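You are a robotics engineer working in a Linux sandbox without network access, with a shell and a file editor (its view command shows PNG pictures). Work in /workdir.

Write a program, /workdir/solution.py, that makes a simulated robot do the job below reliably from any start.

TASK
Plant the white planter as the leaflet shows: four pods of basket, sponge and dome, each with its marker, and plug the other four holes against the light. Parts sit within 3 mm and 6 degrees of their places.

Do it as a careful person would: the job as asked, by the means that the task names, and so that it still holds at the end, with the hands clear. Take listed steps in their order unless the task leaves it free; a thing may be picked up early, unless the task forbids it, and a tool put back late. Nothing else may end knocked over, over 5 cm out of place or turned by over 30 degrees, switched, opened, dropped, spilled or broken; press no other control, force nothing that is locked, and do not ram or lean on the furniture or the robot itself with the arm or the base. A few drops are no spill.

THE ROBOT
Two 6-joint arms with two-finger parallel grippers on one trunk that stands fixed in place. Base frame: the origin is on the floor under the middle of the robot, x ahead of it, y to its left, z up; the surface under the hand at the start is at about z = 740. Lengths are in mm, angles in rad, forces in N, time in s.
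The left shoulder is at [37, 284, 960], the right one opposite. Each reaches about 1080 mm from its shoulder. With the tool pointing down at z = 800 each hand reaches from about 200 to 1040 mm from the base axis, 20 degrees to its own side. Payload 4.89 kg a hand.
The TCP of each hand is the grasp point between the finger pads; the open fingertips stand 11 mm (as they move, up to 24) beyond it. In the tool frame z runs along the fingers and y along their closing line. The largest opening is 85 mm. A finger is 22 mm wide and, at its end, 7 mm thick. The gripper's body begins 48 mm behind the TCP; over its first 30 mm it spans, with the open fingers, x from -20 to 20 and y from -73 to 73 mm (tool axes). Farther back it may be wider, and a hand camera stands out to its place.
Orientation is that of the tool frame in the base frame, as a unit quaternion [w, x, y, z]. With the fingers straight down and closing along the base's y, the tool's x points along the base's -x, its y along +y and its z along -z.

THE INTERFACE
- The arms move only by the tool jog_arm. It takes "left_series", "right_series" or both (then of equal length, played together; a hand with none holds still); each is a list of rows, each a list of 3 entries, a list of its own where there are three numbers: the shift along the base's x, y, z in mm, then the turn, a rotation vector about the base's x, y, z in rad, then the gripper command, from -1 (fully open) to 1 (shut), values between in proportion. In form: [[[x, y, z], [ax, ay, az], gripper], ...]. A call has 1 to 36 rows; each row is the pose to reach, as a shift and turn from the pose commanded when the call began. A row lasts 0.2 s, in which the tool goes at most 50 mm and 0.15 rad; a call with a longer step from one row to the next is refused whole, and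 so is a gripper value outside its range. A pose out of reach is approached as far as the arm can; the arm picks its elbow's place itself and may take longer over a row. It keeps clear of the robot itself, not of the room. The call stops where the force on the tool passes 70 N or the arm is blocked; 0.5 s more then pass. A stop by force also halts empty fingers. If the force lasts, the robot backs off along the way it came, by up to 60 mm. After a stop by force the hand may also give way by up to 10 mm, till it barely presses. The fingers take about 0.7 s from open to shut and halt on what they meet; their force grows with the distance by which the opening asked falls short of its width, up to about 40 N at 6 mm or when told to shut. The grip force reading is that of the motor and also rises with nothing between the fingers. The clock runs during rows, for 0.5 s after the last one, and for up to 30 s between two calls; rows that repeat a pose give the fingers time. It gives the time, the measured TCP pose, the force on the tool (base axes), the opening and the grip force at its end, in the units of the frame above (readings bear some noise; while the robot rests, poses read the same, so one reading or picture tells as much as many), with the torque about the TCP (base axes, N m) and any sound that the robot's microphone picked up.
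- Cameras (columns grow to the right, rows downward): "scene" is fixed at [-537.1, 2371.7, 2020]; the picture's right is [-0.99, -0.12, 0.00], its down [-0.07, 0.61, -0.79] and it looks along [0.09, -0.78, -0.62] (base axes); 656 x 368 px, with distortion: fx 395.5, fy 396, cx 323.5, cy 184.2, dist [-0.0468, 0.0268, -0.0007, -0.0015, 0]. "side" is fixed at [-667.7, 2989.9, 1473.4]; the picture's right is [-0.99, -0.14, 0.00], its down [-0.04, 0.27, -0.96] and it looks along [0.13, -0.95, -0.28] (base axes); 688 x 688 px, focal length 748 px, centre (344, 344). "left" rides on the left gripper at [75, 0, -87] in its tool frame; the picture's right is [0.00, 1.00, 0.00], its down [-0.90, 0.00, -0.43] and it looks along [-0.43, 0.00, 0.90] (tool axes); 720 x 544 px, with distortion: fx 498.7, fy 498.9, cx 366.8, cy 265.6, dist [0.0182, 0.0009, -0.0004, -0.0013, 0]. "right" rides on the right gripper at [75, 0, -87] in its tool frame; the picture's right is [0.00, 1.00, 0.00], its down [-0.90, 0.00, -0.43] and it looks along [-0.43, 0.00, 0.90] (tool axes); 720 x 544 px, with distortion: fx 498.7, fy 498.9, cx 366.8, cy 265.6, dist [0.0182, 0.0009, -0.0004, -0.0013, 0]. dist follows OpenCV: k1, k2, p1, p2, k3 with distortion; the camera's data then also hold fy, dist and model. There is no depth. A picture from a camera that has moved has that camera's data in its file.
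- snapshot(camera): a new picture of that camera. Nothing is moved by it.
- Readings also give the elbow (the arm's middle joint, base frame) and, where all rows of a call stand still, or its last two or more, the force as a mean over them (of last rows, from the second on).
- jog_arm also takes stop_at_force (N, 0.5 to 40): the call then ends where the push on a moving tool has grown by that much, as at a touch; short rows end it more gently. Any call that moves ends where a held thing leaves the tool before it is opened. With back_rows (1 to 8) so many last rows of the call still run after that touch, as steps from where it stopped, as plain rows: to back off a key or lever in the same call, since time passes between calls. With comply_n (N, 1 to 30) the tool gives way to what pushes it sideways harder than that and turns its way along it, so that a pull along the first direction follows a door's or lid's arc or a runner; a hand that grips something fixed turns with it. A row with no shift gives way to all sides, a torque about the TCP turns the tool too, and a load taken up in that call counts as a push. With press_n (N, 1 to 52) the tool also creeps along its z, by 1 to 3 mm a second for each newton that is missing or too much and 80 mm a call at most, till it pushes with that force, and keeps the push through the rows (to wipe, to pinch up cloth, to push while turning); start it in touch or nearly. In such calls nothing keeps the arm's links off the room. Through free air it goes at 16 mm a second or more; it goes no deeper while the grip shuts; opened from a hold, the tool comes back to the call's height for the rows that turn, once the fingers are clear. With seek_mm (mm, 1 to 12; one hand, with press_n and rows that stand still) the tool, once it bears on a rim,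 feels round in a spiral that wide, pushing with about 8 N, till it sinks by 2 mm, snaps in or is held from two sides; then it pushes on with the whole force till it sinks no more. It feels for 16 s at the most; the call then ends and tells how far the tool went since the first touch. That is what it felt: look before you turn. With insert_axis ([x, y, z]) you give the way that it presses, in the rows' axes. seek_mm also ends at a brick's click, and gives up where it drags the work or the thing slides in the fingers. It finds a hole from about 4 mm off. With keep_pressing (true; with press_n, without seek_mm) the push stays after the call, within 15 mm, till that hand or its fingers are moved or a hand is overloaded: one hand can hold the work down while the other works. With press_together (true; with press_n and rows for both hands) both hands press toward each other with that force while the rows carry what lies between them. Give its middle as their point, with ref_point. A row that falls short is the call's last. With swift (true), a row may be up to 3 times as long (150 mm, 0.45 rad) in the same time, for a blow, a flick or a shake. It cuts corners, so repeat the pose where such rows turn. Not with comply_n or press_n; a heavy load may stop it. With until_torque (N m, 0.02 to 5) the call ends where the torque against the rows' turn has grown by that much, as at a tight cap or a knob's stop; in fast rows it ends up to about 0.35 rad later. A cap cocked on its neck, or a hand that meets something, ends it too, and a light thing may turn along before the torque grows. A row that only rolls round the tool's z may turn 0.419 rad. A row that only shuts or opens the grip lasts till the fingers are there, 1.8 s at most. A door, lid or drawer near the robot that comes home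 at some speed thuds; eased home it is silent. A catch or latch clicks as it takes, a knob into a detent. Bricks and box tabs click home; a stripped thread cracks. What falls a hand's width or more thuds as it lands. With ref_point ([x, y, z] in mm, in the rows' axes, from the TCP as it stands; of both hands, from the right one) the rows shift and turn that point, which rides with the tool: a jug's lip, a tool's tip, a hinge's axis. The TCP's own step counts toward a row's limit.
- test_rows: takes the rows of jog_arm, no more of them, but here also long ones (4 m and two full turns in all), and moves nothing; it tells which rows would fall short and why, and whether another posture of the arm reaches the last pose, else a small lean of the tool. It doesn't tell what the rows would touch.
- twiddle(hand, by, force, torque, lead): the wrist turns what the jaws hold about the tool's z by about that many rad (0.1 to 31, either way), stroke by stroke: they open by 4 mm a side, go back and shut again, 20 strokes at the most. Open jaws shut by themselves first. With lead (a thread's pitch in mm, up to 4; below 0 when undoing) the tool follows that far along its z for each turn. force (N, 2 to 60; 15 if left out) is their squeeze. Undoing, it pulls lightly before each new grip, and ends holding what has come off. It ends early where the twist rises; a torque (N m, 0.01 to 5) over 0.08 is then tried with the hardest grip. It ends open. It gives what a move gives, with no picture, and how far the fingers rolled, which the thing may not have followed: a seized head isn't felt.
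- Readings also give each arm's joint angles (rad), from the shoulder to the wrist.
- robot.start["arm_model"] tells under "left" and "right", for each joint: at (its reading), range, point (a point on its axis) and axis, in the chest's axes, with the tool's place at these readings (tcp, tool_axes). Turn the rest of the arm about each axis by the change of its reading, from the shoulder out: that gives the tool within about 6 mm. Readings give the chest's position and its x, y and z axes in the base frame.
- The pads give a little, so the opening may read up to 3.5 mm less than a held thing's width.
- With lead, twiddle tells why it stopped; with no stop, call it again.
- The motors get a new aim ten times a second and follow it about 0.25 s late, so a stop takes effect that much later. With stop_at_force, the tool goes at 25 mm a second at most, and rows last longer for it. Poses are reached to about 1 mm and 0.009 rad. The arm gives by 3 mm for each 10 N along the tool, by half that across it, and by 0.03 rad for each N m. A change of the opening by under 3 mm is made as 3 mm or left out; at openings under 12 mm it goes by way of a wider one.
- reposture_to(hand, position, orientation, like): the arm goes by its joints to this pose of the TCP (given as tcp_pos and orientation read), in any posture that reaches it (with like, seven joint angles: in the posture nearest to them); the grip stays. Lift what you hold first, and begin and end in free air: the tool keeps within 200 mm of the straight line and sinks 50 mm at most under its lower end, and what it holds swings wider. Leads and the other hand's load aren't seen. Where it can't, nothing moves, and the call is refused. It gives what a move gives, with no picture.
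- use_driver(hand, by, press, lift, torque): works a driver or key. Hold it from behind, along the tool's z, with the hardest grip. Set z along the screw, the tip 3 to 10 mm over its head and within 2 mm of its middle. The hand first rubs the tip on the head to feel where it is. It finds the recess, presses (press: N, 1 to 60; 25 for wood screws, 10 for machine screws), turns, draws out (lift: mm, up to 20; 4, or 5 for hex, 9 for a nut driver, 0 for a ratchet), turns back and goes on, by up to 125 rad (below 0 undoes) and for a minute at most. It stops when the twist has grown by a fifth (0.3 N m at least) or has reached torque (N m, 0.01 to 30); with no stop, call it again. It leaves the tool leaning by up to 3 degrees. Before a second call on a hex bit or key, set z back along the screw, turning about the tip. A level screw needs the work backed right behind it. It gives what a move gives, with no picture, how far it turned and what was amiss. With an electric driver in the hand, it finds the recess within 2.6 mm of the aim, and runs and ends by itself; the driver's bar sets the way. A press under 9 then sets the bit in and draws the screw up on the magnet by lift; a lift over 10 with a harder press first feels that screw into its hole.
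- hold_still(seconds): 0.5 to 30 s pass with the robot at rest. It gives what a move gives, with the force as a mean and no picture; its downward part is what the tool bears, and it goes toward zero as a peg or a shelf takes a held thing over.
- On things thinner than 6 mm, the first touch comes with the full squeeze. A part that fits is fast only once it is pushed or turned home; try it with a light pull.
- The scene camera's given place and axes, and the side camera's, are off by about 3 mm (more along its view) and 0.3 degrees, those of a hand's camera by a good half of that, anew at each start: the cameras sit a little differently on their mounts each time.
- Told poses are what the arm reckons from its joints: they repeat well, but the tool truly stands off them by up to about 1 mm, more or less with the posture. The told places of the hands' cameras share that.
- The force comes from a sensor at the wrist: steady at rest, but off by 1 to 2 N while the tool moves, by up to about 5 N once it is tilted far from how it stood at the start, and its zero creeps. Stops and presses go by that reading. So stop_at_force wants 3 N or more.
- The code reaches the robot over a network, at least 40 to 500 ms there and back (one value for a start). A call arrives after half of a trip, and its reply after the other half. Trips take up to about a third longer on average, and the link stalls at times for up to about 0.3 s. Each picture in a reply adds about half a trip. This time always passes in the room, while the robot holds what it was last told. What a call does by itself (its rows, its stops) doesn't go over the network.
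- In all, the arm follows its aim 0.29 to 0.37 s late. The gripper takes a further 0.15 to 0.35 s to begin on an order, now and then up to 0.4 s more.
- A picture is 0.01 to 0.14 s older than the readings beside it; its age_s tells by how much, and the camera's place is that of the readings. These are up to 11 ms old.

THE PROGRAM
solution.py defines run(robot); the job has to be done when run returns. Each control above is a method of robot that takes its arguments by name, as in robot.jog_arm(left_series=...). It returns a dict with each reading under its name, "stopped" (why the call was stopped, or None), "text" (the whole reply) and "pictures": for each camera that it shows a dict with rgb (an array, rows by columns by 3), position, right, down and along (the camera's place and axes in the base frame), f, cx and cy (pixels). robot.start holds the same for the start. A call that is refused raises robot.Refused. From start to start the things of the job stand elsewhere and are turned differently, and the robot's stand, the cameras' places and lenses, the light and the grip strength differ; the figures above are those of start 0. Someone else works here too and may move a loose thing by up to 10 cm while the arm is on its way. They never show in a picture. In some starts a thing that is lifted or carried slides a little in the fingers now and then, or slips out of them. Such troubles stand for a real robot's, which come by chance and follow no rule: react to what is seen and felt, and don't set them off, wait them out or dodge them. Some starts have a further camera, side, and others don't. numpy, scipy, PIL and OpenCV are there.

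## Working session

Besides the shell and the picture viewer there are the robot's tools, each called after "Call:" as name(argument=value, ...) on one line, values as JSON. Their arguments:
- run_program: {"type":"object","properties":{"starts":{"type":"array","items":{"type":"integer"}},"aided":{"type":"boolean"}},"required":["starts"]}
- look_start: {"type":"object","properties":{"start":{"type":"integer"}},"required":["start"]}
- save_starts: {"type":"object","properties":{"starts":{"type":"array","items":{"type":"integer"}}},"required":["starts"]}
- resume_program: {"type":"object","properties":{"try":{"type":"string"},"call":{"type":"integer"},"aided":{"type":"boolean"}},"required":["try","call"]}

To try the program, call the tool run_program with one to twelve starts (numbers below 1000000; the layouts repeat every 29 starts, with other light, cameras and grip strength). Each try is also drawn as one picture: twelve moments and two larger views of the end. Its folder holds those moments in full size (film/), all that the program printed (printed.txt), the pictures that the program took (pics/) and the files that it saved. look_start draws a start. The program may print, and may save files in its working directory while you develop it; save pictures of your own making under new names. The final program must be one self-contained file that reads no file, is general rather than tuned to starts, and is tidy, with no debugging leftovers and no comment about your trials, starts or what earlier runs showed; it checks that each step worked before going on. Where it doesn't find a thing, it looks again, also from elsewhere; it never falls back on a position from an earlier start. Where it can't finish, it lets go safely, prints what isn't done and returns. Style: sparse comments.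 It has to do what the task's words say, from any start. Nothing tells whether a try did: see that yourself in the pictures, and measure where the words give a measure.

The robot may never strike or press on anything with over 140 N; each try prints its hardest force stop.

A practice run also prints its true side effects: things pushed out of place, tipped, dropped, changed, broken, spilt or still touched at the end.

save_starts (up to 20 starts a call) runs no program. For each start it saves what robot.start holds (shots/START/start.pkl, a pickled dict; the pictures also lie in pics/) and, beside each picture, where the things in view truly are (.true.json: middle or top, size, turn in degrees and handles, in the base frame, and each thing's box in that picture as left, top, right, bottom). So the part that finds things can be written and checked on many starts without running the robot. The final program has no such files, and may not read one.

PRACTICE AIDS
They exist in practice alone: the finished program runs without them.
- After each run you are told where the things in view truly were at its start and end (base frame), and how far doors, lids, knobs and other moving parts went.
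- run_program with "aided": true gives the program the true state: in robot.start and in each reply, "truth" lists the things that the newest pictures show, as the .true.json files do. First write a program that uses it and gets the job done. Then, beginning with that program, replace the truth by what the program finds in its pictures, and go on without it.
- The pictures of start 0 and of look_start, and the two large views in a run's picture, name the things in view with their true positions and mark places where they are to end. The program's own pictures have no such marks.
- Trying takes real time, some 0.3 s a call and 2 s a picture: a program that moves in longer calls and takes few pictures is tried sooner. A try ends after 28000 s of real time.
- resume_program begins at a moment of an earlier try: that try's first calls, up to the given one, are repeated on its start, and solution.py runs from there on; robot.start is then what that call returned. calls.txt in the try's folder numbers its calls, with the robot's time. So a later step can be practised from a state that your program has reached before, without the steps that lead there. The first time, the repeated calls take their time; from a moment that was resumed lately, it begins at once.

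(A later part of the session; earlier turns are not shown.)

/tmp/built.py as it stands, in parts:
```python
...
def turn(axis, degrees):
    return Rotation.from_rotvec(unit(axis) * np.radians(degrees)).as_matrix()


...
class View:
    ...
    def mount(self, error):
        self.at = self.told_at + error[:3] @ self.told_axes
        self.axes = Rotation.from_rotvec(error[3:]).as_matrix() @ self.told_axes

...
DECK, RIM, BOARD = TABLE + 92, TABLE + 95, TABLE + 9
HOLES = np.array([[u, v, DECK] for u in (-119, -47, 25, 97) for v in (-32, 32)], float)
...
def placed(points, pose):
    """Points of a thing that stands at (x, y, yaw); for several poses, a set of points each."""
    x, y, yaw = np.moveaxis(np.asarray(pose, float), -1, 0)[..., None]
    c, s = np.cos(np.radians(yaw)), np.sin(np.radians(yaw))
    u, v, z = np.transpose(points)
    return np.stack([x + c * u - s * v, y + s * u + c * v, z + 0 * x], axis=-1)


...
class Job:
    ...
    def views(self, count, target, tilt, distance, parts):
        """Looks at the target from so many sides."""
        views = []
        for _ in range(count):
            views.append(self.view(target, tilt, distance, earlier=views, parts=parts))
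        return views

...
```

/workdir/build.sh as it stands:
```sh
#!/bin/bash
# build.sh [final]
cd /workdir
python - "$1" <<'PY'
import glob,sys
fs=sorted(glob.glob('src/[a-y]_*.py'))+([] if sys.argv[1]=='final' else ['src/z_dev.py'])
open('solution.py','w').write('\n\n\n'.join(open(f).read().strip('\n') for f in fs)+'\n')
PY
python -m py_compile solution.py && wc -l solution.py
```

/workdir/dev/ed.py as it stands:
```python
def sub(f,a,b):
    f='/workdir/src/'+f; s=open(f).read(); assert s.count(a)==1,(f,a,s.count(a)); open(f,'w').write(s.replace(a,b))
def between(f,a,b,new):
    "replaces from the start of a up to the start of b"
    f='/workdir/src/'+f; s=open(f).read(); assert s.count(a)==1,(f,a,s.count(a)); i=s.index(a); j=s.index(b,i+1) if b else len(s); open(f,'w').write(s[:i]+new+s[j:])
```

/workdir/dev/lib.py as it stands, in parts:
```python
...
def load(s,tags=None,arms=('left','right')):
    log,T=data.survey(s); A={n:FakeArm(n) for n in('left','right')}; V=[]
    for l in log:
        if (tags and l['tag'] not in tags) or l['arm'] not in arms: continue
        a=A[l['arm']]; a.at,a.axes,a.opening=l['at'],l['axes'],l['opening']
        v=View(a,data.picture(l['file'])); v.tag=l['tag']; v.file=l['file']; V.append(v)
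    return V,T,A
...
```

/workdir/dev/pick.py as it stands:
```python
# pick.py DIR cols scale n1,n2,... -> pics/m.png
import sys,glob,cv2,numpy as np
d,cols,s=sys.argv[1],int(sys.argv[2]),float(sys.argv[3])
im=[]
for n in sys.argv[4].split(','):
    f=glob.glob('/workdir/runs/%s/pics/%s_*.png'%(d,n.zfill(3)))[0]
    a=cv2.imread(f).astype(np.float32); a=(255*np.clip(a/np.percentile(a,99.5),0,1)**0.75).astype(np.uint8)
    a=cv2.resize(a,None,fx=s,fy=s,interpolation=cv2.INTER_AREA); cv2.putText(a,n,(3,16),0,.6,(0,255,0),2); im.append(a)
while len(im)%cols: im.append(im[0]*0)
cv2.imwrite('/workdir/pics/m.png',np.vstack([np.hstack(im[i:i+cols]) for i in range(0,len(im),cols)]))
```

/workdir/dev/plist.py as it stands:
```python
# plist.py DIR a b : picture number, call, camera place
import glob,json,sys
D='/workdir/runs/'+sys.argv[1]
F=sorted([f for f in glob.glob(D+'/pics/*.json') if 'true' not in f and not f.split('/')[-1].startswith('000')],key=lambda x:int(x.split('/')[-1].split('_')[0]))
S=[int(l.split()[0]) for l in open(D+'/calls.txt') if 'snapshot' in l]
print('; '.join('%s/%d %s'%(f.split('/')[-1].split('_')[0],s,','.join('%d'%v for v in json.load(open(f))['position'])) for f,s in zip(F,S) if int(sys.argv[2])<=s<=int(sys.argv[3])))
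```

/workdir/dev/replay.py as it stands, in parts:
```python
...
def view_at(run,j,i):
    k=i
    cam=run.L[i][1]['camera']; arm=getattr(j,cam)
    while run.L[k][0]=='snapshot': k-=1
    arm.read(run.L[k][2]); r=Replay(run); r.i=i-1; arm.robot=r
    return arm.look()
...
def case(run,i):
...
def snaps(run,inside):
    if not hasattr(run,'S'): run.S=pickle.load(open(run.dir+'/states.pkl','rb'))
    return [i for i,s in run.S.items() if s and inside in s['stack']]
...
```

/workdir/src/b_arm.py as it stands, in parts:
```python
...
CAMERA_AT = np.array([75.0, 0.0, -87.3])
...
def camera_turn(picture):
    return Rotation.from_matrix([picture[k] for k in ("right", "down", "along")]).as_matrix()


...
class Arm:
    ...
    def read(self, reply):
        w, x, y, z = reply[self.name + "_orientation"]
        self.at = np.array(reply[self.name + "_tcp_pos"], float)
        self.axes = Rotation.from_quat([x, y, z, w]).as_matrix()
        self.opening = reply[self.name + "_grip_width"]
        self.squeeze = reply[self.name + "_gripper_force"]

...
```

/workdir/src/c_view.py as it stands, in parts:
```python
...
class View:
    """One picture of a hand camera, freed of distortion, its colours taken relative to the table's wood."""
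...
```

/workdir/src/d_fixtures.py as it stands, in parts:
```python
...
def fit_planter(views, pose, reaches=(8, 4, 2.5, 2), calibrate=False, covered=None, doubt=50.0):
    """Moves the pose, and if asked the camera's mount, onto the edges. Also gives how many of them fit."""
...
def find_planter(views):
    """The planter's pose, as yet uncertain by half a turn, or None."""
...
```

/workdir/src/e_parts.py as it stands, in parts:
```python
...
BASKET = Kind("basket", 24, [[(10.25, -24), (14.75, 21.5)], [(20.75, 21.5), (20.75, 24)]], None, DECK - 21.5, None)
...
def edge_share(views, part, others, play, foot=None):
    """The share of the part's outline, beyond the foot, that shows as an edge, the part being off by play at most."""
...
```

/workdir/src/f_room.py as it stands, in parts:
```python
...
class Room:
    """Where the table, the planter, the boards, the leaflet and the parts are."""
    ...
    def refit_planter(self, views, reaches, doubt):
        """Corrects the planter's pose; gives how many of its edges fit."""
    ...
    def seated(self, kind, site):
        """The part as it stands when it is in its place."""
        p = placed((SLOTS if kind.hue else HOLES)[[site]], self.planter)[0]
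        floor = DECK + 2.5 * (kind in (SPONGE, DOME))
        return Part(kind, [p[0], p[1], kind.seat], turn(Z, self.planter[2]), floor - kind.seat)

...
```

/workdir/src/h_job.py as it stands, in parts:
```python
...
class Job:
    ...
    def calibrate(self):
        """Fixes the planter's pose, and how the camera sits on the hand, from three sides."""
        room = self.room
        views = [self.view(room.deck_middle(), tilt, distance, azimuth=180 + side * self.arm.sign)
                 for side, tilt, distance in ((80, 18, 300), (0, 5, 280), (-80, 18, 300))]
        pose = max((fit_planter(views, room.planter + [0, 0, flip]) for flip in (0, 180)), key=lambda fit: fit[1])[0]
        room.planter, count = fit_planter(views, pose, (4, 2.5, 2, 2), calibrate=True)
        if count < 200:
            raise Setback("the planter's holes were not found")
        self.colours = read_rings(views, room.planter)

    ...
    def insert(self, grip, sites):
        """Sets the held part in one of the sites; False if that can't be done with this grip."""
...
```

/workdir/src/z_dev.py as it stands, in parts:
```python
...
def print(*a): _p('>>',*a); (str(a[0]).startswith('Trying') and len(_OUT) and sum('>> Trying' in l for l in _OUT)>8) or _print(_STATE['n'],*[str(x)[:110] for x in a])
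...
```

View /workdir/pics/m.png

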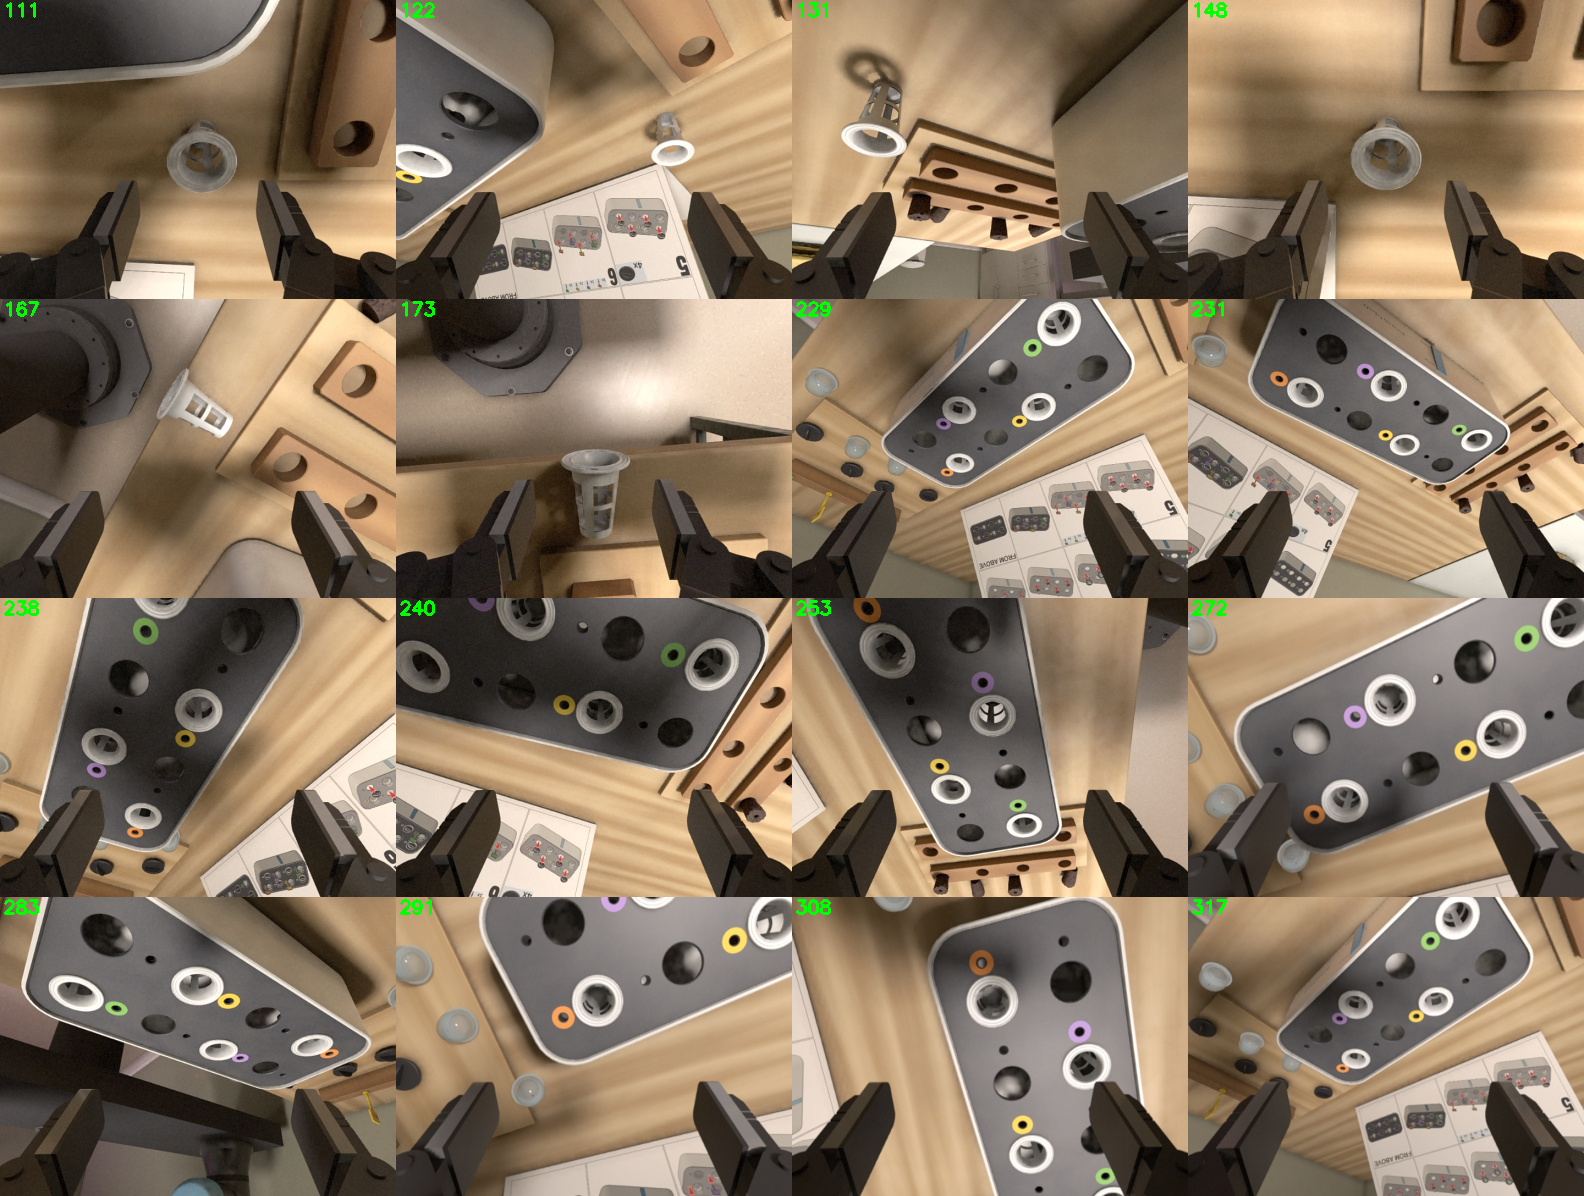

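```bash
cd /workdir && sed -n 241,300p solution.py | grep -v '^$'; grep -n "^def fit_planter" -A62 solution.py | grep -v '^[0-9]*-$' | cut -d- -f2-; grep -n "^def edge_share" -A26 solution.py | cut -d- -f2-; cat runs/058_start373/pics/229_left.json | head -c 600; python dev/plist.py 058_start373 0 40; grep -E "calibrate|deck|in_place basket" runs/059_start373/dev.txt | head -14 | cut -c1-150
```

```text
# ---------------------------------------------------------------- pictures
def ramp(values, low, high):
    return np.clip((values - low) / (high - low), 0, 1)
def blur(image, sigma):
    if sigma < 8:
        return cv2.GaussianBlur(image, (0, 0), sigma)
    small = cv2.resize(image, None, fx=0.125, fy=0.125, interpolation=cv2.INTER_AREA)
    return cv2.resize(cv2.GaussianBlur(small, (0, 0), sigma / 8), image.shape[::-1])
def surrounding(image, where):
    """The local mean of the image over these pixels."""
    weight = where.astype(np.float32)
    overall = (image * weight).sum() / (weight.sum() + 1)
    return (blur(image * weight, 24) + 1e-3 * overall) / (blur(weight, 24) + 1e-3)
def sample(image, pixels):
    """Interpolated values at these pixels, NaN outside the picture."""
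    flat = pixels.reshape(-1, 2).astype(np.float32)
    padded = np.resize(flat, (-(-len(flat) // 1024), 1024, 2))
    values = cv2.remap(image, padded, None, cv2.INTER_LINEAR, borderValue=np.nan)
    return values.ravel()[:len(flat)].reshape(pixels.shape[:-1])
def known_mean(values, axis=None, default=np.nan):
    count = np.isfinite(values).sum(axis)
    return np.where(count > 0, np.nansum(values, axis) / np.maximum(count, 1), default)
def box_corners(low, high):
    return np.array([[x, y, z] for x in (low[0], high[0]) for y in (low[1], high[1])
                     for z in (low[2], high[2])], float)
def finger_boxes(opening):
    """Boxes that hold the finger on the +y side: pad, backing, link."""
    inner, tip = opening / 2, finger_reach(opening)
    return [((-11, inner, tip - 38), (11, inner + 7.5, tip)),
            ((-11, inner, tip - 38), (11, inner + 14.5, tip - 6)),
            ((-14, max(inner - 4, 0), tip - 56), (14, inner + 27, tip - 36))]
class View:
    """One picture of a hand camera, freed of distortion, its colours taken relative to the table's wood."""
    def __init__(self, arm, picture):
        self.arm, self.tool = arm, (arm.at, arm.axes)
        self.focal = np.array([picture["f"], picture.get("fy", picture["f"])])
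        self.middle = np.array([picture["cx"], picture["cy"]])
        lens = np.array([[self.focal[0], 0, self.middle[0]], [0, self.focal[1], self.middle[1]], [0, 0, 1]])
        rgb = cv2.undistort(picture["rgb"], lens, np.array(picture.get("dist", np.zeros(5)), float))
        self.told_at = arm.at + arm.axes @ CAMERA_AT
        self.told_axes = camera_turn(picture)
        self.mount(arm.mount_error)
        self.hidden = np.ones(rgb.shape[:2], bool)
472:def fit_planter(views, pose, reaches=(8, 4, 2.5, 2), calibrate=False, covered=None, doubt=50.0):
    """Moves the pose, and if asked the camera's mount, onto the edges. Also gives how many of them fit."""
    covered = covered or [False] * len(views)
    images = [view.seen(view.rgb.max(axis=2), mask) for view, mask in zip(views, covered)]
    state = np.r_[pose, views[0].arm.mount_error] if calibrate else np.array(pose, float)
    spread = np.array([doubt, doubt, doubt / 3, 1.2, 1.2, 2.2, 0.002, 0.002, 0.002])[:len(state)]
    expected = np.r_[pose, np.zeros(6)][:len(state)]
    def misses(state):
        result = []
        for view, (index, pixels) in zip(views, edges):
            if calibrate:
                view.mount(state[3:])
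            off = view.on_level(pixels, EDGE_POINTS[index, 2]) - placed(EDGE_POINTS[index], state[:3])
            result.append((off * placed(EDGE_NORMALS[index], (0, 0, state[2]))).sum(axis=1))
        return np.concatenate(result)
    for reach in reaches:
        edges = [find_edges(view, image, state[:3], reach) for view, image in zip(views, images)]
        for _ in range(4):
            miss = misses(state)
            slopes = np.column_stack([(misses(state + step) - miss) * 1e3 for step in np.diag(spread) * 1e-3])
            weight = 0.5 / (1 + (miss / (0.2 * reach)) ** 2) ** 2
            normal = slopes.T @ (slopes * weight[:, None]) + np.eye(len(state))
            state = state - spread * np.linalg.solve(normal, slopes.T @ (miss * weight) + (state - expected) / spread)
    miss = misses(state)
    if calibrate:
        views[0].arm.mount_error = state[3:]
    return state[:3], int((abs(miss) < 0.6).sum())
def grid(us, vs, z):
    return np.array([[u, v, z] for u in us for v in vs], float)
def find_planter(views):
    """The planter's pose, as yet uncertain by half a turn, or None."""
    images = [view.seen(ramp(view.pale, 0.3, 0.45)) for view in views]
    inside = np.vstack([rounded_box(a, a - 82, 25, DECK, 12)[0] for a in (150, 125)])
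    outside = np.vstack([rounded_box(a, a - 82, 35, DECK, 12)[0] for a in (164, 176)])
    pose, contrast = locate(views, images, inside, outside, range(-90, 90, 4))
    return pose if contrast > 0.55 else None
def find_table(views):
    """The corners of the table top, as far as the views show it; a wall runs along its right end."""
    images = [view.seen(blur(view.pale + 1.5 * abs(view.green), 2) < 0.22) for view in views]
    wood = cv2.morphologyEx((from_above(views, images, TABLE) > 0.7).astype(np.uint8), cv2.MORPH_OPEN, np.ones((5, 5)))
    rows, columns = (np.flatnonzero(count > 0.3 * count.max())[[0, -1]] for count in (wood.sum(1), wood.sum(0)))
    right, left = GROUND[0, columns, 1] + [-2, 2]
    return grid(GROUND[rows, 0, 0] + [-2, 2], [max(right, left - TABLE_LENGTH), left], TABLE)
Block = namedtuple("Block", "u half_u half_v top corner")
PLANTER = Block(0, 158.5, 76, DECK, 32)
BASKET_BOARD = [Block(0, 75, 150, BOARD, 0), Block(35, 21, 127, TABLE + 25, 0), Block(-40, 19, 127, TABLE + 25, 0)]
DOME_BOARD = [Block(0, 105, 150, BOARD, 0), Block(74, 13, 120, TABLE + 39, 0)]
LEAFLET_HALF_WIDTH, LEAFLET_HALF_DEPTH, LEAFLET_TOP, LEAFLET_SLOPE = 210.0, 96.5, TABLE + 265, 0.55
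def rack_border(rack, gap):
    half_u, half_v = rack.half_u + gap, rack.half_v + gap
    sides = grid([-half_u, half_u], np.linspace(-half_v, half_v, 20), rack.top)
850:def edge_share(views, part, others, play, foot=None):
    """The share of the part's outline, beyond the foot, that shows as an edge, the part being off by play at most."""
    steps = np.arange(-3.6, 3.7, 0.4)
    shifts = play * np.vstack([np.zeros(3), 0.5 * circle(6), circle(12)])
    hits = []
    for view in views:
        mask = view.outlines([part]).astype(np.float32)
        border = (mask > cv2.erode(mask, np.ones((3, 3)))) & (True if foot is None else ~view.outline(foot))
        outward = -unit(np.dstack(np.gradient(blur(mask, 1.5)))[border][:, ::-1])
        scale = view.focal[0] / norm(part.p - view.at)
        lines = np.argwhere(border)[:, None, ::-1] + outward[:, None] * steps[:, None] * scale
        hidden = view.outlines([other for other in others if norm(other.p - view.at) < norm(part.p - view.at)], grow=2)
        if len(lines):
            slope = np.linalg.norm([np.gradient(sample(view.seen(image, hidden), lines), steps, axis=1)
                                    for image in (view.light, view.pale, view.green)], axis=0)
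            expected = outward @ (view.project(part.p + shifts) - view.project(part.p)).T / scale
            least = np.maximum(0.04, 0.3 * slope.max(axis=1, keepdims=True))
            peaks = (slope >= ndimage.maximum_filter1d(slope, 7)) & (slope > least)
            found = (peaks[..., None] & (abs(steps[:, None] - expected[:, None]) < 1.0)).any(axis=1)
            hits += list(found[np.isfinite(slope).all(axis=1)])
    return np.mean(hits, axis=0).max() if len(hits) > 40 else 0.0


def peat_tint(views, mouth):
    """How much browner than a basket's flange the inside of its mouth is, and what share of the flange peat hides."""
    inside = np.vstack([mouth - 4 * Z + radius * RING for radius in (3, 5, 7)])
    tints, hidden = [], [0]
{"position": [337.6, 150.6, 1100.2], "right": [0.6452, 0.7639, -0.0003], "down": [0.5405, -0.4563, 0.7069], "along": [0.5398, -0.4563, -0.7073], "f": 498.7, "cx": 366.8, "cy": 265.6, "fy": 498.9, "dist": [0.0182, 0.0009, -0.0004, -0.0013, 0], "model": "radial", "age_s": 0.04}002/2 435,-279,1338; 004/4 538,-280,1334; 008/7 437,228,1338; 010/9 540,229,1334; 015/12 479,108,1118; 017/14 470,17,1112; 020/16 478,-74,1117; 024/19 411,-124,1190; 026/21 329,-289,1196; 029/23 442,-403,1212; 033/26 480,-74,1117; 036/28 472,16,1111; 038/30 480,108,1117; 042/33 417,95,1190; 045/35 336,260,1195; 047/37 448,374,1212; 050/39 405,371,914
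[16 28] calibrate [496.5  17.  -85.9] [1.2 1.4 2.4] dict_values([0, 3, 4, 7])
[30 68] calibrate [497.4  17.1 -85.9] [ 1.6 -1.7 -2. ] dict_values([0, 3, 4, 7])
[52 117] deck [-0.03 -0.37  0.01] 110
[73 164] deck [-0.24  0.19  0.02] 169
[93 207] deck [ 0.09  0.09 -0.01] 126
[135 305] deck [-0.24  0.02 -0.04] 46
[143 321] deck [ 0.3  -0.48  0.04] 474
[143 321] in_place basket 0 True 0.93  | true d[0.7, -0.1, 0.5] t0 y-116
[143 321] in_place basket 3 True 0.87  | true d[0.8, -0.3, 0.5] t0 y-61
[143 321] in_place basket 4 True 0.87 
[143 321] in_place basket 7 True 0.88  | true d[2.2, -1.9, 0.5] t0 y20
[158 354] deck [ 0.2  -0.04 -0.02] 65
[177 393] deck [-0.48  0.29  0.04] 119
[199 444] deck [ 0.   -0.23  0.  ] 79
```

```bash
cd /workdir && sed -n 300,330p solution.py | grep -v '^$'; grep -n "^def find_edges" -A24 solution.py | cut -d- -f2-; cat > dev/offl.py <<'E'
# views rebuilt from the pictures of a try without hooks
import sys,glob,json,pickle,types; sys.path.insert(0,'/workdir'); import numpy as np, cv2
src=''.join(open('/workdir/src/'+f).read() for f in 'a_base.py b_arm.py c_view.py d_fixtures.py e_parts.py f_room.py g_plan.py h_job.py'.split())
exec(compile(src,'sol','exec'),globals())
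def arms_of(hooked):
    start=pickle.load(open('/workdir/runs/%s/log.pkl'%hooked,'rb'))[0][2]
    A={n:Arm(types.SimpleNamespace(start=start),n) for n in('left','right')}
    for n,a in A.items(): a.offset=np.array(start['pictures'][n]['position'])-(a.at+a.axes@CAMERA_AT)
    return A
def view_of(D,A,n,opening=85.):
    f=glob.glob('/workdir/runs/%s/pics/%03d_*.png'%(D,n))[0]; a=A[f[:-4].split('_')[-1]]
    pic=json.load(open(f[:-3]+'json')); pic['rgb']=cv2.imread(f)[...,::-1].copy()
    a.axes=camera_turn(pic).T@a.camera_axes; a.at=np.array(pic['position'])-a.offset-a.axes@CAMERA_AT; a.opening=opening
    return View(a,pic)
E
cat > dev/t71.py <<'E'
from offl import *
D='058_start373'; A=arms_of('059_start373'); V=lambda *ns,**k:[view_of(D,A,n,**k) for n in ns]
ov=V(2,4,8,10); room=Room(ov,find_planter(ov)); print(room.planter)
for ns in((15,17,20),(33,36,38)):
    vs=V(*ns); pose=max((fit_planter(vs,room.planter+[0,0,f]) for f in(0,180)),key=lambda f:f[1])[0]
    room.planter,c=fit_planter(vs,pose,(4,2.5,2,2),calibrate=True); print(room.planter.round(2),c,vs[0].arm.mount_error.round(3))
cal=room.planter.copy()
for n,site in((67,0),(95,3),(157,4),(222,7)):
    v=V(n,opening=39.6); before=room.planter.copy(); c=room.refit_planter(v,(4,2.5,2),doubt=1); print(n,(room.planter-before).round(2),c); room.set.add(('basket',site))
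for ns in((229,231),(233,235),(244,246),(317,319)):
    vs=V(*ns)
    if ns[0] in(229,317): c=room.refit_planter(vs,(4,2.5,2),doubt=1); print('refit',room.planter.round(2),c)
    print(ns,[round(edge_share(vs,room.seated(BASKET,s),[],1.5),2) for s in(0,3,4,7)])
E
cd dev && python t71.py
```

```text
        self.hidden = np.ones(rgb.shape[:2], bool)
        self.hidden[4:-4, 4:-4] = False
        for side in (1, -1):
            for box in finger_boxes(arm.opening):
                self.hidden |= self.outline(arm.at + box_corners(*box) * [1, side, 1] @ arm.axes.T, grow=6)
        self.rgb = cv2.GaussianBlur(rgb.astype(np.float32), (0, 0), 0.7)
        red, green, blue = np.log(self.rgb + 2).transpose(2, 0, 1)
        warm, greenish = red - blue, 2 * green - red - blue
        if arm.wood is None:
            wood = ~self.hidden & (warm > np.percentile(warm[~self.hidden], 88) - 0.12)
            arm.wood = float(np.median(warm[wood])), float(np.median(greenish[wood]))
        self.pale, self.green = arm.wood[0] - warm, greenish - arm.wood[1]
        self.light = (red + green + blue) / 3
        wood = ~self.hidden & (abs(self.pale) < 0.19) & (abs(self.green) < 0.06)
        self.bright = self.light - surrounding(self.light, wood)
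        self.paler = self.pale - surrounding(self.pale, wood)
    def mount(self, error):
        self.at = self.told_at + error[:3] @ self.told_axes
        self.axes = Rotation.from_rotvec(error[3:]).as_matrix() @ self.told_axes
    def project(self, points):
        local = (points - self.at) @ self.axes.T
        return local[..., :2] / np.maximum(local[..., 2:], 1.0) * self.focal + self.middle
    def rays(self, pixels):
        flat = (pixels - self.middle) / self.focal
        return unit(np.concatenate([flat, np.ones_like(flat[..., :1])], axis=-1) @ self.axes)
    def on_level(self, pixels, z):
455:def find_edges(view, image, pose, reach):
    """The deck's edges that show within reach of their places: their numbers and pixels."""
    steps = np.linspace(-reach, reach, 25)
    lines = EDGE_POINTS[:, None] + steps[:, None] * EDGE_NORMALS[:, None]
    profile = sample(image, view.project(placed(lines.reshape(-1, 3), pose))).reshape(len(lines), -1)
    whole = np.isfinite(profile).all(axis=1)
    slope = np.gradient(np.nan_to_num(profile), steps, axis=1)
    slope = np.where(EDGE_SENSE[:, None] == 0, abs(slope), slope * EDGE_SENSE[:, None])
    peak = slope.argmax(axis=1)
    near = (abs(np.arange(25) - peak[:, None]) * (steps[1] - steps[0]) < 1.1) * np.maximum(slope, 0) ** 2
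    shift = near @ steps / np.maximum(near.sum(axis=1), 1e-9)
    strong = slope.max(axis=1) * norm(view.at[2] - DECK) / 300 > 0.09 * np.nan_to_num(profile).mean(axis=1) + 1.5
    index = np.flatnonzero(whole & strong & (peak > 1) & (peak < 23))
    points = EDGE_POINTS[index] + shift[index, None] * EDGE_NORMALS[index]
    return index, view.project(placed(points, pose))


def fit_planter(views, pose, reaches=(8, 4, 2.5, 2), calibrate=False, covered=None, doubt=50.0):
    """Moves the pose, and if asked the camera's mount, onto the edges. Also gives how many of them fit."""
    covered = covered or [False] * len(views)
    images = [view.seen(view.rgb.max(axis=2), mask) for view, mask in zip(views, covered)]
    state = np.r_[pose, views[0].arm.mount_error] if calibrate else np.array(pose, float)
    spread = np.array([doubt, doubt, doubt / 3, 1.2, 1.2, 2.2, 0.002, 0.002, 0.002])[:len(state)]
    expected = np.r_[pose, np.zeros(6)][:len(state)]

[496.27465757  17.09890845 -86.58597361]
[496.72  17.07 -85.87] 926 [ 9.750e-01  1.280e+00  2.023e+00  1.000e-03 -1.000e-03 -0.000e+00]
[497.17  17.26 -85.88] 896 [ 1.739 -1.691 -1.922 -0.002 -0.002 -0.   ]
67 [ 0.13 -0.2  -0.01] 128
95 [-0.37  0.37  0.05] 183
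157 [ 0.26  0.   -0.01] 135
222 [ 0.1   0.14 -0.01] 124
refit [497.35  17.02 -85.83] 475
(229, 231) [np.float64(0.87), np.float64(0.95), np.float64(0.95), np.float64(0.87)]
(233, 235) [np.float64(0.91), np.float64(0.96), np.float64(0.93), np.float64(0.85)]
(244, 246) [np.float64(0.36), np.float64(0.89), np.float64(0.97), np.float64(0.86)]
refit [496.52  16.62 -85.84] 473
(317, 319) [np.float64(0.93), np.float64(0.97), np.float64(0.92), np.float64(0.94)]
```

```bash
cd /workdir/dev && cat > t72.py <<'E'
from offl import *
D='058_start373'; A=arms_of('059_start373')
def aim(n,z=DECK):
    v=view_of(D,A,n); right,down,along=v.told_axes; s=turn(right,7)@along
    return (v.told_at+s*(z-v.told_at[2])/s[2])[:2].round(1)
for ns in((33,36,38),(229,231),(233,235),(238,240,242),(244,246),(255,258),(267,270,272),(275,277,279),(287,289,291),(304,306,308),(311,313),(317,319),(450+80,)):
    try: print(ns,[aim(n).tolist() for n in ns])
    except IndexError: pass
print(placed(HOLES,[496.5,17,-85.9])[[0,3,4,7],:2].round(1).tolist())
E
python t72.py; cd ..; python dev/plist.py 058_start373 398 480; sed -n 176,190p runs/058_start373/calls.txt | tr '\n' '|'
```

```text
(33, 36, 38) [[495.7, 17.3], [496.3, 17.7], [495.9, 17.1]]
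(229, 231) [[497.1, 16.4], [498.1, 14.6]]
(233, 235) [[526.6, 64.9], [527.1, 64.0]]
(238, 240, 242) [[526.5, 64.3], [526.7, 63.0], [526.9, 63.4]]
(244, 246) [[467.2, -11.1], [466.1, -10.9]]
(255, 258) [[535.5, -78.6], [535.0, -78.1]]
(267, 270, 272) [[485.3, 3.0], [486.5, -27.6], [471.5, -13.2]]
(275, 277, 279) [[544.7, 47.4], [545.5, 83.0], [527.9, 66.4]]
(287, 289, 291) [[556.4, -62.3], [548.7, -101.7], [538.9, -79.7]]
(304, 306, 308) [[558.4, -75.7], [538.8, -54.4], [535.7, -73.5]]
(311, 313) [[523.6, -96.1], [517.6, -63.0]]
(317, 319) [[495.5, 16.5], [496.4, 14.8]]
[[456.1, 133.4], [525.1, 66.2], [466.4, -10.2], [535.4, -77.5]]
450/400 336,149,1099; 453/402 336,-119,1100; 455/404 399,-12,1020; 457/406 455,54,1020; 459/408 414,78,1047; 461/410 368,-49,1048; 463/412 486,-116,1048; 465/414 469,-78,1020; 467/416 525,-11,1020; 469/418 484,11,1049; 471/420 437,-114,1048; 473/422 555,-183,1047; 477/425 271,-54,897; 480/428 412,-299,898; 493/441 268,-195,902; 498/446 278,-257,951; 500/448 404,-52,977; 507/454 332,-156,907; 510/457 417,-386,907; 515/462 365,-245,911; 520/467 490,-190,1011; 522/469 462,-101,977; 528/475 373,-230,907; 531/477 489,-370,907; 534/480 439,-230,911
176 389.4 s jog_arm|177 392.3 s jog_arm|178 392.4 s snapshot|179 394.1 s jog_arm|180 396.2 s jog_arm|181 398.1 s jog_arm|182 401.0 s jog_arm|183 404.0 s jog_arm|184 404.1 s snapshot|185 410.3 s jog_arm|186 410.4 s snapshot|187 412.5 s jog_arm|188 415.6 s jog_arm|189 417.1 s jog_arm|190 418.9 s jog_arm|
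```

```bash
cd /workdir/dev && cat > t73.py <<'E'
from offl import *
D='058_start373'; A=arms_of('059_start373')
L=pickle.load(open('/workdir/runs/059_start373/log.pkl','rb')); S=pickle.load(open('/workdir/runs/059_start373/states.pkl','rb'))
offs=[]; last=None
for i,(n,k,o) in enumerate(L):
    if 'left_tcp_pos' in o: last=o
    if n=='snapshot' and k['camera']=='left':
        pic=o['pictures']['left']; R=camera_turn(pic).T@A['left'].camera_axes
        offs.append(np.array(pic['position'])-last['left_tcp_pos']-R@CAMERA_AT)
        if 'inspect' in (S[i] or {}).get('stack',[]): print(i,pic['position'],S[i]['planter'].round(2),(np.array(pic['position'])[:2]-S[i]['planter'][:2]).round(1))
offs=np.array(offs); print('offset',offs.mean(0).round(2),offs.std(0).round(2),abs(offs-offs.mean(0)).max(0).round(2),A['left'].offset.round(2))
for n in(229,231,317,319,450,453): print(n,json.load(open(glob.glob('/workdir/runs/%s/pics/%d_*[t].json'%(D,n))[0]))['position'])
E
python t73.py
```

```text
141 [ 336.8  151.9 1099.9] [496.94  17.02 -85.89] [-160.1  134.9]
143 [ 336.9 -118.2 1100.3] [496.94  17.02 -85.89] [-160.  -135.2]
228 [ 336.   151.6 1100. ] [496.61  17.   -85.83] [-160.6  134.6]
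230 [ 336.8 -118.3 1100.3] [496.61  17.   -85.83] [-159.8 -135.3]
offset [ 0.07 -0.38  0.52] [0.13 0.18 0.16] [0.32 0.56 0.39] [ 0.07 -0.67  0.55]
229 [337.6, 150.6, 1100.2]
231 [337.0, -119.0, 1100.8]
317 [334.9, 149.6, 1101.5]
319 [334.4, -119.0, 1100.8]
450 [336.0, 149.4, 1099.6]
453 [336.6, -119.0, 1100.5]
```

```bash
cd /workdir/dev && cat > t74.py <<'E'
from offl import *
D='058_start373'; A=arms_of('059_start373'); A['left'].offset=np.array([.07,-.38,.52]); V=lambda *ns,**k:[view_of(D,A,n,**k) for n in ns]
ov=V(2,4,8,10); room=Room(ov,find_planter(ov))
for ns in((15,17,20),(33,36,38)):
    vs=V(*ns); F=[fit_planter(vs,room.planter+[0,0,f]) for f in(0,180)]; print([(f[0].round(1),f[1]) for f in F]); pose=max(F,key=lambda f:f[1])[0]
    room.planter,c=fit_planter(vs,pose,(4,2.5,2,2),calibrate=True); print(room.planter.round(2),c,vs[0].arm.mount_error.round(4))
room.set={('basket',s) for s in(0,3,4,7)}; room.planter=np.array([497.4,16,-85.9])
for ns in((229,231),(233,235),(238,240,242),(244,246),(249,251,253),(255,258),(260,262,264),(317,319),(450,453)):
    vs=V(*ns); c=0
    if len(ns)==3 or ns[0] in(229,317,450): c=room.refit_planter(vs,(4,2.5,2),doubt=1)
    print(ns,room.planter.round(2),c,[float(round(edge_share(vs,room.seated(BASKET,s),[],1.5),2)) for s in(0,3,4,7)])
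E
python t74.py; python pick.py 058_start373 3 0.72 380,404,409,411,416,418
```

```text
[(array([494.9,  16.5, -85.9]), 442), (array([494.9,  17.2,  94. ]), 183)]
[496.72  17.06 -85.86] 930 [ 9.8040e-01  1.2884e+00  2.0370e+00  8.0000e-04 -1.4000e-03 -3.0000e-04]
[(array([499.3,  18.2, -86.3]), 310), (array([495.9,  17.7,  93.5]), 144)]
[498.19  17.99 -85.9 ] 505 [ 1.2467e+00 -8.5550e-01 -1.6582e+00 -7.0000e-04 -1.1000e-03 -1.0000e-04]
(229, 231) [498.64  16.89 -85.86] 332 [0.82, 0.69, 0.69, 0.65]
(233, 235) [498.64  16.89 -85.86] 0 [0.66, 0.62, 0.65, 0.56]
(238, 240, 242) [498.53  16.7  -85.87] 207 [0.69, 0.61, 0.56, 0.72]
(244, 246) [498.53  16.7  -85.87] 0 [0.43, 0.68, 0.65, 0.61]
(249, 251, 253) [498.39  16.42 -85.85] 372 [0.67, 0.58, 0.71, 0.62]
(255, 258) [498.39  16.42 -85.85] 0 [0.0, 0.79, 0.66, 0.65]
(260, 262, 264) [498.08  16.86 -85.93] 264 [0.71, 0.77, 0.66, 0.64]
(317, 319) [496.54  16.64 -85.84] 468 [0.93, 0.98, 0.93, 0.94]
(450, 453) [498.48  16.95 -85.85] 327 [0.8, 0.71, 0.63, 0.66]
```

View /workdir/pics/m.png

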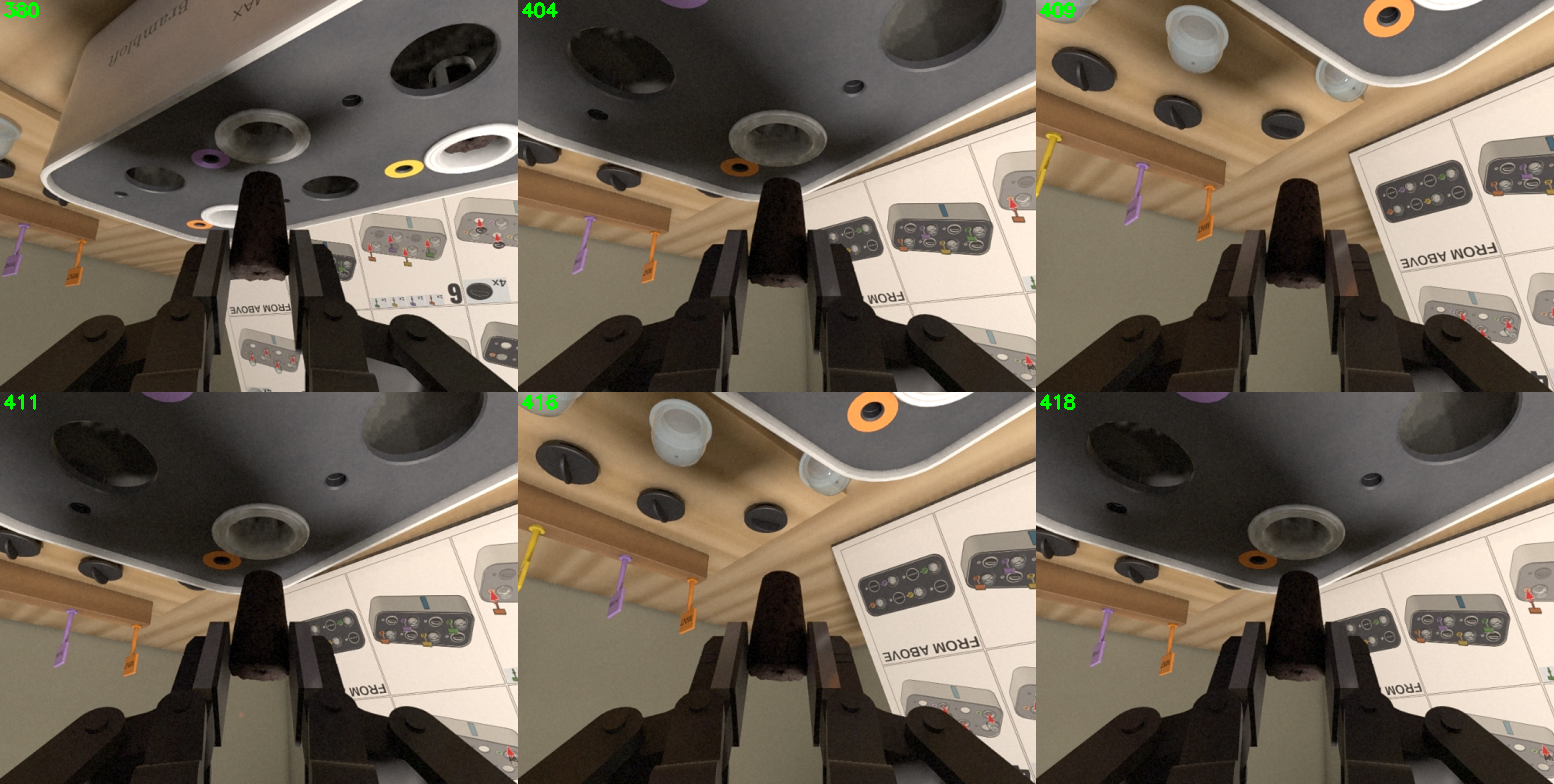

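```bash
cd /workdir/dev; cat replay.py; sed -n '/^EDGE_POINTS\|^def deck_edges\|^def rounded_box/,/^$/p' ../solution.py | head -50
```

```text
import sys,glob,pickle,json,numpy as np,cv2
sys.path.insert(0,'/workdir/dev')
import lib
from lib import *
class Run:
    def __init__(s,name):
        s.dir=glob.glob('/workdir/runs/%s*'%name)[0]; s.L=pickle.load(open(s.dir+'/log.pkl','rb'))
        F=sorted([x for x in glob.glob(s.dir+'/pics/*.png') if not x.split('/')[-1].startswith('000')],key=lambda x:int(x.split('/')[-1].split('_')[0]))
        s.N=dict(zip([i for i,l in enumerate(s.L) if l[0]=='snapshot'],F))
    def reply(s,i):
        o=dict(s.L[i][2])
        if i in s.N:
            cam=s.L[i][1]['camera']; o['pictures']={cam:dict(o['pictures'][cam],rgb=cv2.imread(s.N[i])[:,:,::-1].copy())}
        return o
    def truth(s,i):
        while not s.L[i][2].get('truth'): i-=1
        return s.L[i][2]['truth']
    def state(s,i):
        "job state saved by the dev hooks at or before call i"
        S=pickle.load(open(s.dir+'/states.pkl','rb')); return S[max(k for k in S if k<=i)]
class Done(BaseException): pass
class Replay:
    Refused=RuntimeError
    def __init__(s,run,until=10**9): s.run=run; s.start=run.L[0][2]; s.i=0; s.until=until
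    def next(s,n,k):
        s.i+=1
        if s.i>s.until or s.i>=len(s.run.L) or s.run.L[s.i][0]!=n: raise Done
        return s.run.reply(s.i)
    def jog_arm(s,**k): return s.next('jog_arm',k)
    def snapshot(s,**k): return s.next('snapshot',k)
def job_at(run,until):
    r=Replay(run,until); j=Job(r)
    try: j.plant()
    except Done: pass
    return j,r.i
def view_at(run,j,i):
    k=i
    cam=run.L[i][1]['camera']; arm=getattr(j,cam)
    while run.L[k][0]=='snapshot': k-=1
    arm.read(run.L[k][2]); r=Replay(run); r.i=i-1; arm.robot=r
    return arm.look()
def part_of(t): return t and Part(KINDS[t[0]],t[1],t[2],t[3])
def case(run,i):
    "job, arm and view as they were at snapshot i, built with the present code"
    if not hasattr(run,'S'): run.S=pickle.load(open(run.dir+'/states.pkl','rb'))
    s=run.S[i]; j=Job(Replay(run)); r=j.room=Room.__new__(Room)
    r.planter,r.table,r.leaflet,r.set=s['planter'],s['table'],s['leaflet'],set(s['set']); j.colours=s['colours']; r.decoys=[]
    r.boards={k:(BASKET_BOARD if k>0 else DOME_BOARD,p) for k,p in s['boards'].items()}; r.loose=[part_of(t) for t in s['loose']]
    for a in(j.left,j.right):
        a.mount_error,a.wood,h,a.asked=s['arms'][a.name]; a.held=part_of(h)
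    v=view_at(run,j,i); v.arm.p,v.arm.R=v.tool
    return j,v.arm,v
def snaps(run,inside):
    if not hasattr(run,'S'): run.S=pickle.load(open(run.dir+'/states.pkl','rb'))
    return [i for i,s in run.S.items() if s and inside in s['stack']]
def true_of(run,i,q):
    T=run.L[i][2].get('truth') or []; T=T['things'] if isinstance(T,dict) else T
    c=[t for t in T if q.kind.name.split()[0] in t['name'] and 'board' not in t['name'] and norm(q.p-t['centre'])<45]
    return min(c,key=lambda t:norm(q.p-t['centre'])) if c else None
def group(run,i,fn):
    "job and the views of the run of snapshots inside fn that ends at or before call i"
    S=[k for k in snaps(run,fn) if k<=i]; ks=[S[-1]]
    for k in S[-2::-1]:
        if ks[0]-k<=3 and len(ks)<(4 if fn=='examine' else 3): ks.insert(0,k)
        else: break
    j,arm,_=case(run,ks[0]); j.arm=arm
    return j,[view_at(run,j,k) for k in ks],ks
def rounded_box(half_u, half_v, corner, z, spacing):
    """Points around a box with round corners, and their outward normals."""
    points, normals = [], []
    for quarter in range(4):
        a, b = (half_u, half_v)[quarter % 2], (half_v, half_u)[quarter % 2]
        side = np.linspace(corner - b, b - corner, max(2, int(2 * (b - corner) / spacing)))
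        bend = np.array([heading(t) for t in np.linspace(0, 90, int(1.6 * corner / spacing) + 2)[1:-1]])
        bend = bend.reshape(-1, 3)
        spin = turn(Z, 90 * quarter).T
        points += [(a * X + side[:, None] * Y) @ spin, ([a - corner, b - corner, 0] + corner * bend) @ spin]
        normals += [np.tile(X @ spin, (len(side), 1)), bend @ spin]
    return np.vstack(points) + z * Z, np.vstack(normals)

def deck_edges():
    """Points on the edges in the deck, their outward normals, and whether the outside is lighter (0: either)."""
    rim, rim_normals = rounded_box(154.7, 72, 32.5, RIM, 7)
    groups = [(rim, rim_normals, 1)]
    for hole, slot in zip(HOLES, SLOTS):
        groups += [(hole + HOLE_RADIUS * circle(24), circle(24), 0), (slot + SLOT_RADIUS * circle(8), circle(8), 1),
                   (slot + RING_RADIUS * circle(16), circle(16), -1)]
    return (np.vstack([g[0] for g in groups]), np.vstack([g[1] for g in groups]),
            np.concatenate([np.full(len(g[0]), g[2]) for g in groups]))

EDGE_POINTS, EDGE_NORMALS, EDGE_SENSE = deck_edges()
```

```bash
cd /workdir/dev && cat > t75.py <<'E'
# calibration convergence under extra camera-mount errors
import sys,time; from replay import *
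def old(views,pose):
    pose=max((fit_planter(views,pose+[0,0,f]) for f in(0,180)),key=lambda f:f[1])[0]
    return fit_planter(views,pose,(4,2.5,2,2),calibrate=True)
def wide(views,pose):
    pose=max((fit_planter(views,pose+[0,0,f]) for f in(0,180)),key=lambda f:f[1])[0]
    return fit_planter(views,pose,(8,6,4,4,3,2.5,2,2),calibrate=True)
def wide2(views,pose):
    arm=views[0].arm; fits=[]
    for f in(0,180):
        arm.mount_error=np.zeros(6); [v.mount(arm.mount_error) for v in views]
        fits.append((*fit_planter(views,pose+[0,0,f],(8,8,6,4,4,3,2.5,2,2),calibrate=True),arm.mount_error))
    pose,c,arm.mount_error=max(fits,key=lambda f:f[1]); return pose,c
g=np.random.default_rng(int(sys.argv[1])); res=[]
for d in sorted(glob.glob('/workdir/runs/04[123]_*')+glob.glob('/workdir/runs/059_*'))[int(sys.argv[1])::2]:
    run=Run(d.split('/')[-1]); S=snaps(run,'calibrate')
    for ks in(S[:3],S[3:6]):
        j,arm,_=case(run,ks[0]); views=[view_at(run,j,k) for k in ks]; pose0=j.room.planter.copy(); told=[(v.told_at,v.told_axes) for v in views]
        def go(fn,extra,pose):
            arm.mount_error=np.zeros(6)
            for v,(a,x) in zip(views,told): v.told_at,v.told_axes=a+extra[:3]@x,Rotation.from_rotvec(extra[3:]).as_matrix()@x; v.mount(arm.mount_error)
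            t=time.time(); p,c=fn(views,pose.copy()); return p,c,arm.mount_error.copy(),time.time()-t
        base=[go(f,np.zeros(6),pose0) for f in(old,wide,wide2)]; ref=max(base,key=lambda b:b[1])
        res.append([0,*[b[1]/ref[1] for b in base],ref[1],*ref[2][:3]])
        for k in range(3):
            e=ref[2]+g.normal(size=6)*[1.7,1.7,2.8,.003,.003,.003]
            r=[go(f,e,pose0+g.normal(size=3)*[1.5,1.5,.5]) for f in(old,wide,wide2)]
            res.append([1,*[b[1]/ref[1]*(abs((b[0][2]-ref[0][2]+180)%360-180)<5) for b in r],ref[1],0,0,0])
res=np.array(res); a=res[res[:,0]==0]; b=res[res[:,0]==1]
print('as is',len(a),'bad',(a[:,1:4]<.85).sum(0),'counts',a[:,4].min(),np.median(a[:,4]),'mount sd',a[:,5:].std(0).round(2),abs(a[:,5:]).max(0).round(1))
print('perturbed',len(b),'bad',(b[:,1:4]<.85).sum(0),'worst',b[:,1:4].min(0).round(2),'time',[round(x[3],2) for x in r])
E
(timeout 570 python t75.py 0 > /tmp/a0.txt 2>&1 &  timeout 570 python t75.py 1 > /tmp/a1.txt 2>&1; wait; tail -n4 /tmp/a0.txt /tmp/a1.txt)
```

```text
==> /tmp/a0.txt <==
as is 36 bad [0 0 0] counts 867.0 955.0 mount sd [0.94 0.83 1.78] [1.8 1.8 4.2]
perturbed 108 bad [22  1  2] worst [0.   0.4  0.36] time [0.33, 0.38, 0.5]

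==> /tmp/a1.txt <==
as is 34 bad [0 0 0] counts 856.0 964.0 mount sd [0.9  0.84 1.97] [2.1 2.1 3.6]
perturbed 102 bad [17  2  1] worst [0.2  0.   0.36] time [0.44, 0.59, 0.68]
```

```bash
cd /workdir/dev && python - <<'E'
from ed import *
sub('d_fixtures.py','''def grid(us, vs, z):''','''def fit_mount(views, pose):
    """Fits the planter, either way round, along with the camera's mount; of several first guesses the best is kept."""
    arm, fits = views[0].arm, []

    def mount(error):
        arm.mount_error = error
        for view in views:
            view.mount(error)

    for flip, guess in itertools.product((0, 180), np.vstack([np.zeros(6), 3 * np.eye(3, 6), -3 * np.eye(3, 6)])):
        mount(guess)
        fit = fit_planter(views, pose + [0, 0, flip], (8, 6, 4, 4, 3, 2.5, 2, 2), calibrate=True)
        fits.append((*fit, arm.mount_error))
    pose, count, error = max(fits, key=lambda fit: fit[1])
    mount(error)
    return pose, count


def grid(us, vs, z):''')
between('h_job.py','        pose = max((fit_planter(views, room.planter','        if count < 200','''        room.planter, count = fit_mount(views, room.planter)
''')
E
cd .. && ./build.sh final && cd dev && sed -i 's/for f in(old,wide,wide2)/for f in(old,old,fit_mount)/g; s/range(3):/range(2):/' t75.py && (timeout 575 python t75.py 0 > /tmp/a0.txt 2>&1 &  timeout 575 python t75.py 1 > /tmp/a1.txt 2>&1; wait; tail -n4 /tmp/a0.txt /tmp/a1.txt)
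```

```text
2056 solution.py
==> /tmp/a0.txt <==
as is 36 bad [0 0 0] counts 869.0 959.5 mount sd [0.94 0.83 1.78] [1.8 1.8 4.2]
perturbed 72 bad [12 14  0] worst [0.   0.17 0.92] time [0.52, 0.51, 4.66]

==> /tmp/a1.txt <==
as is 34 bad [0 0 0] counts 860.0 965.5 mount sd [0.9  0.83 1.96] [2.1 2.1 3.6]
perturbed 68 bad [14 13  0] worst [0.   0.38 0.96] time [0.33, 0.32, 3.42]
```

```bash
cd /workdir/dev && python - <<'E'
s=open('t74.py').read()
i=s.index("    vs=V(*ns); F="); j=s.index("room.set=")
open('t76.py','w').write(s[:i]+"    vs=V(*ns); room.planter,c=fit_mount(vs,room.planter); print(room.planter.round(2),c,vs[0].arm.mount_error[:3].round(2))\n"+s[j:].replace("(233,235),(238,240,242),(244,246),(249,251,253),(255,258),(260,262,264),(317,319),",""))
E
python t76.py; cd .. && ./build.sh final && awk 'length>120' solution.py | wc -l && cp solution.py solution_final_v3.py && rm -rf src_bak9 && cp -r src src_bak9
```

```text
[496.72  17.07 -85.86] 932 [0.98 1.28 2.02]
[497.17  16.94 -85.88] 904 [ 1.75 -1.71 -1.89]
(229, 231) [497.35  16.67 -85.83] 470 [0.88, 0.94, 0.92, 0.88]
(450, 453) [497.27  16.61 -85.82] 473 [0.86, 0.94, 0.89, 0.88]
2056 solution.py
0
```

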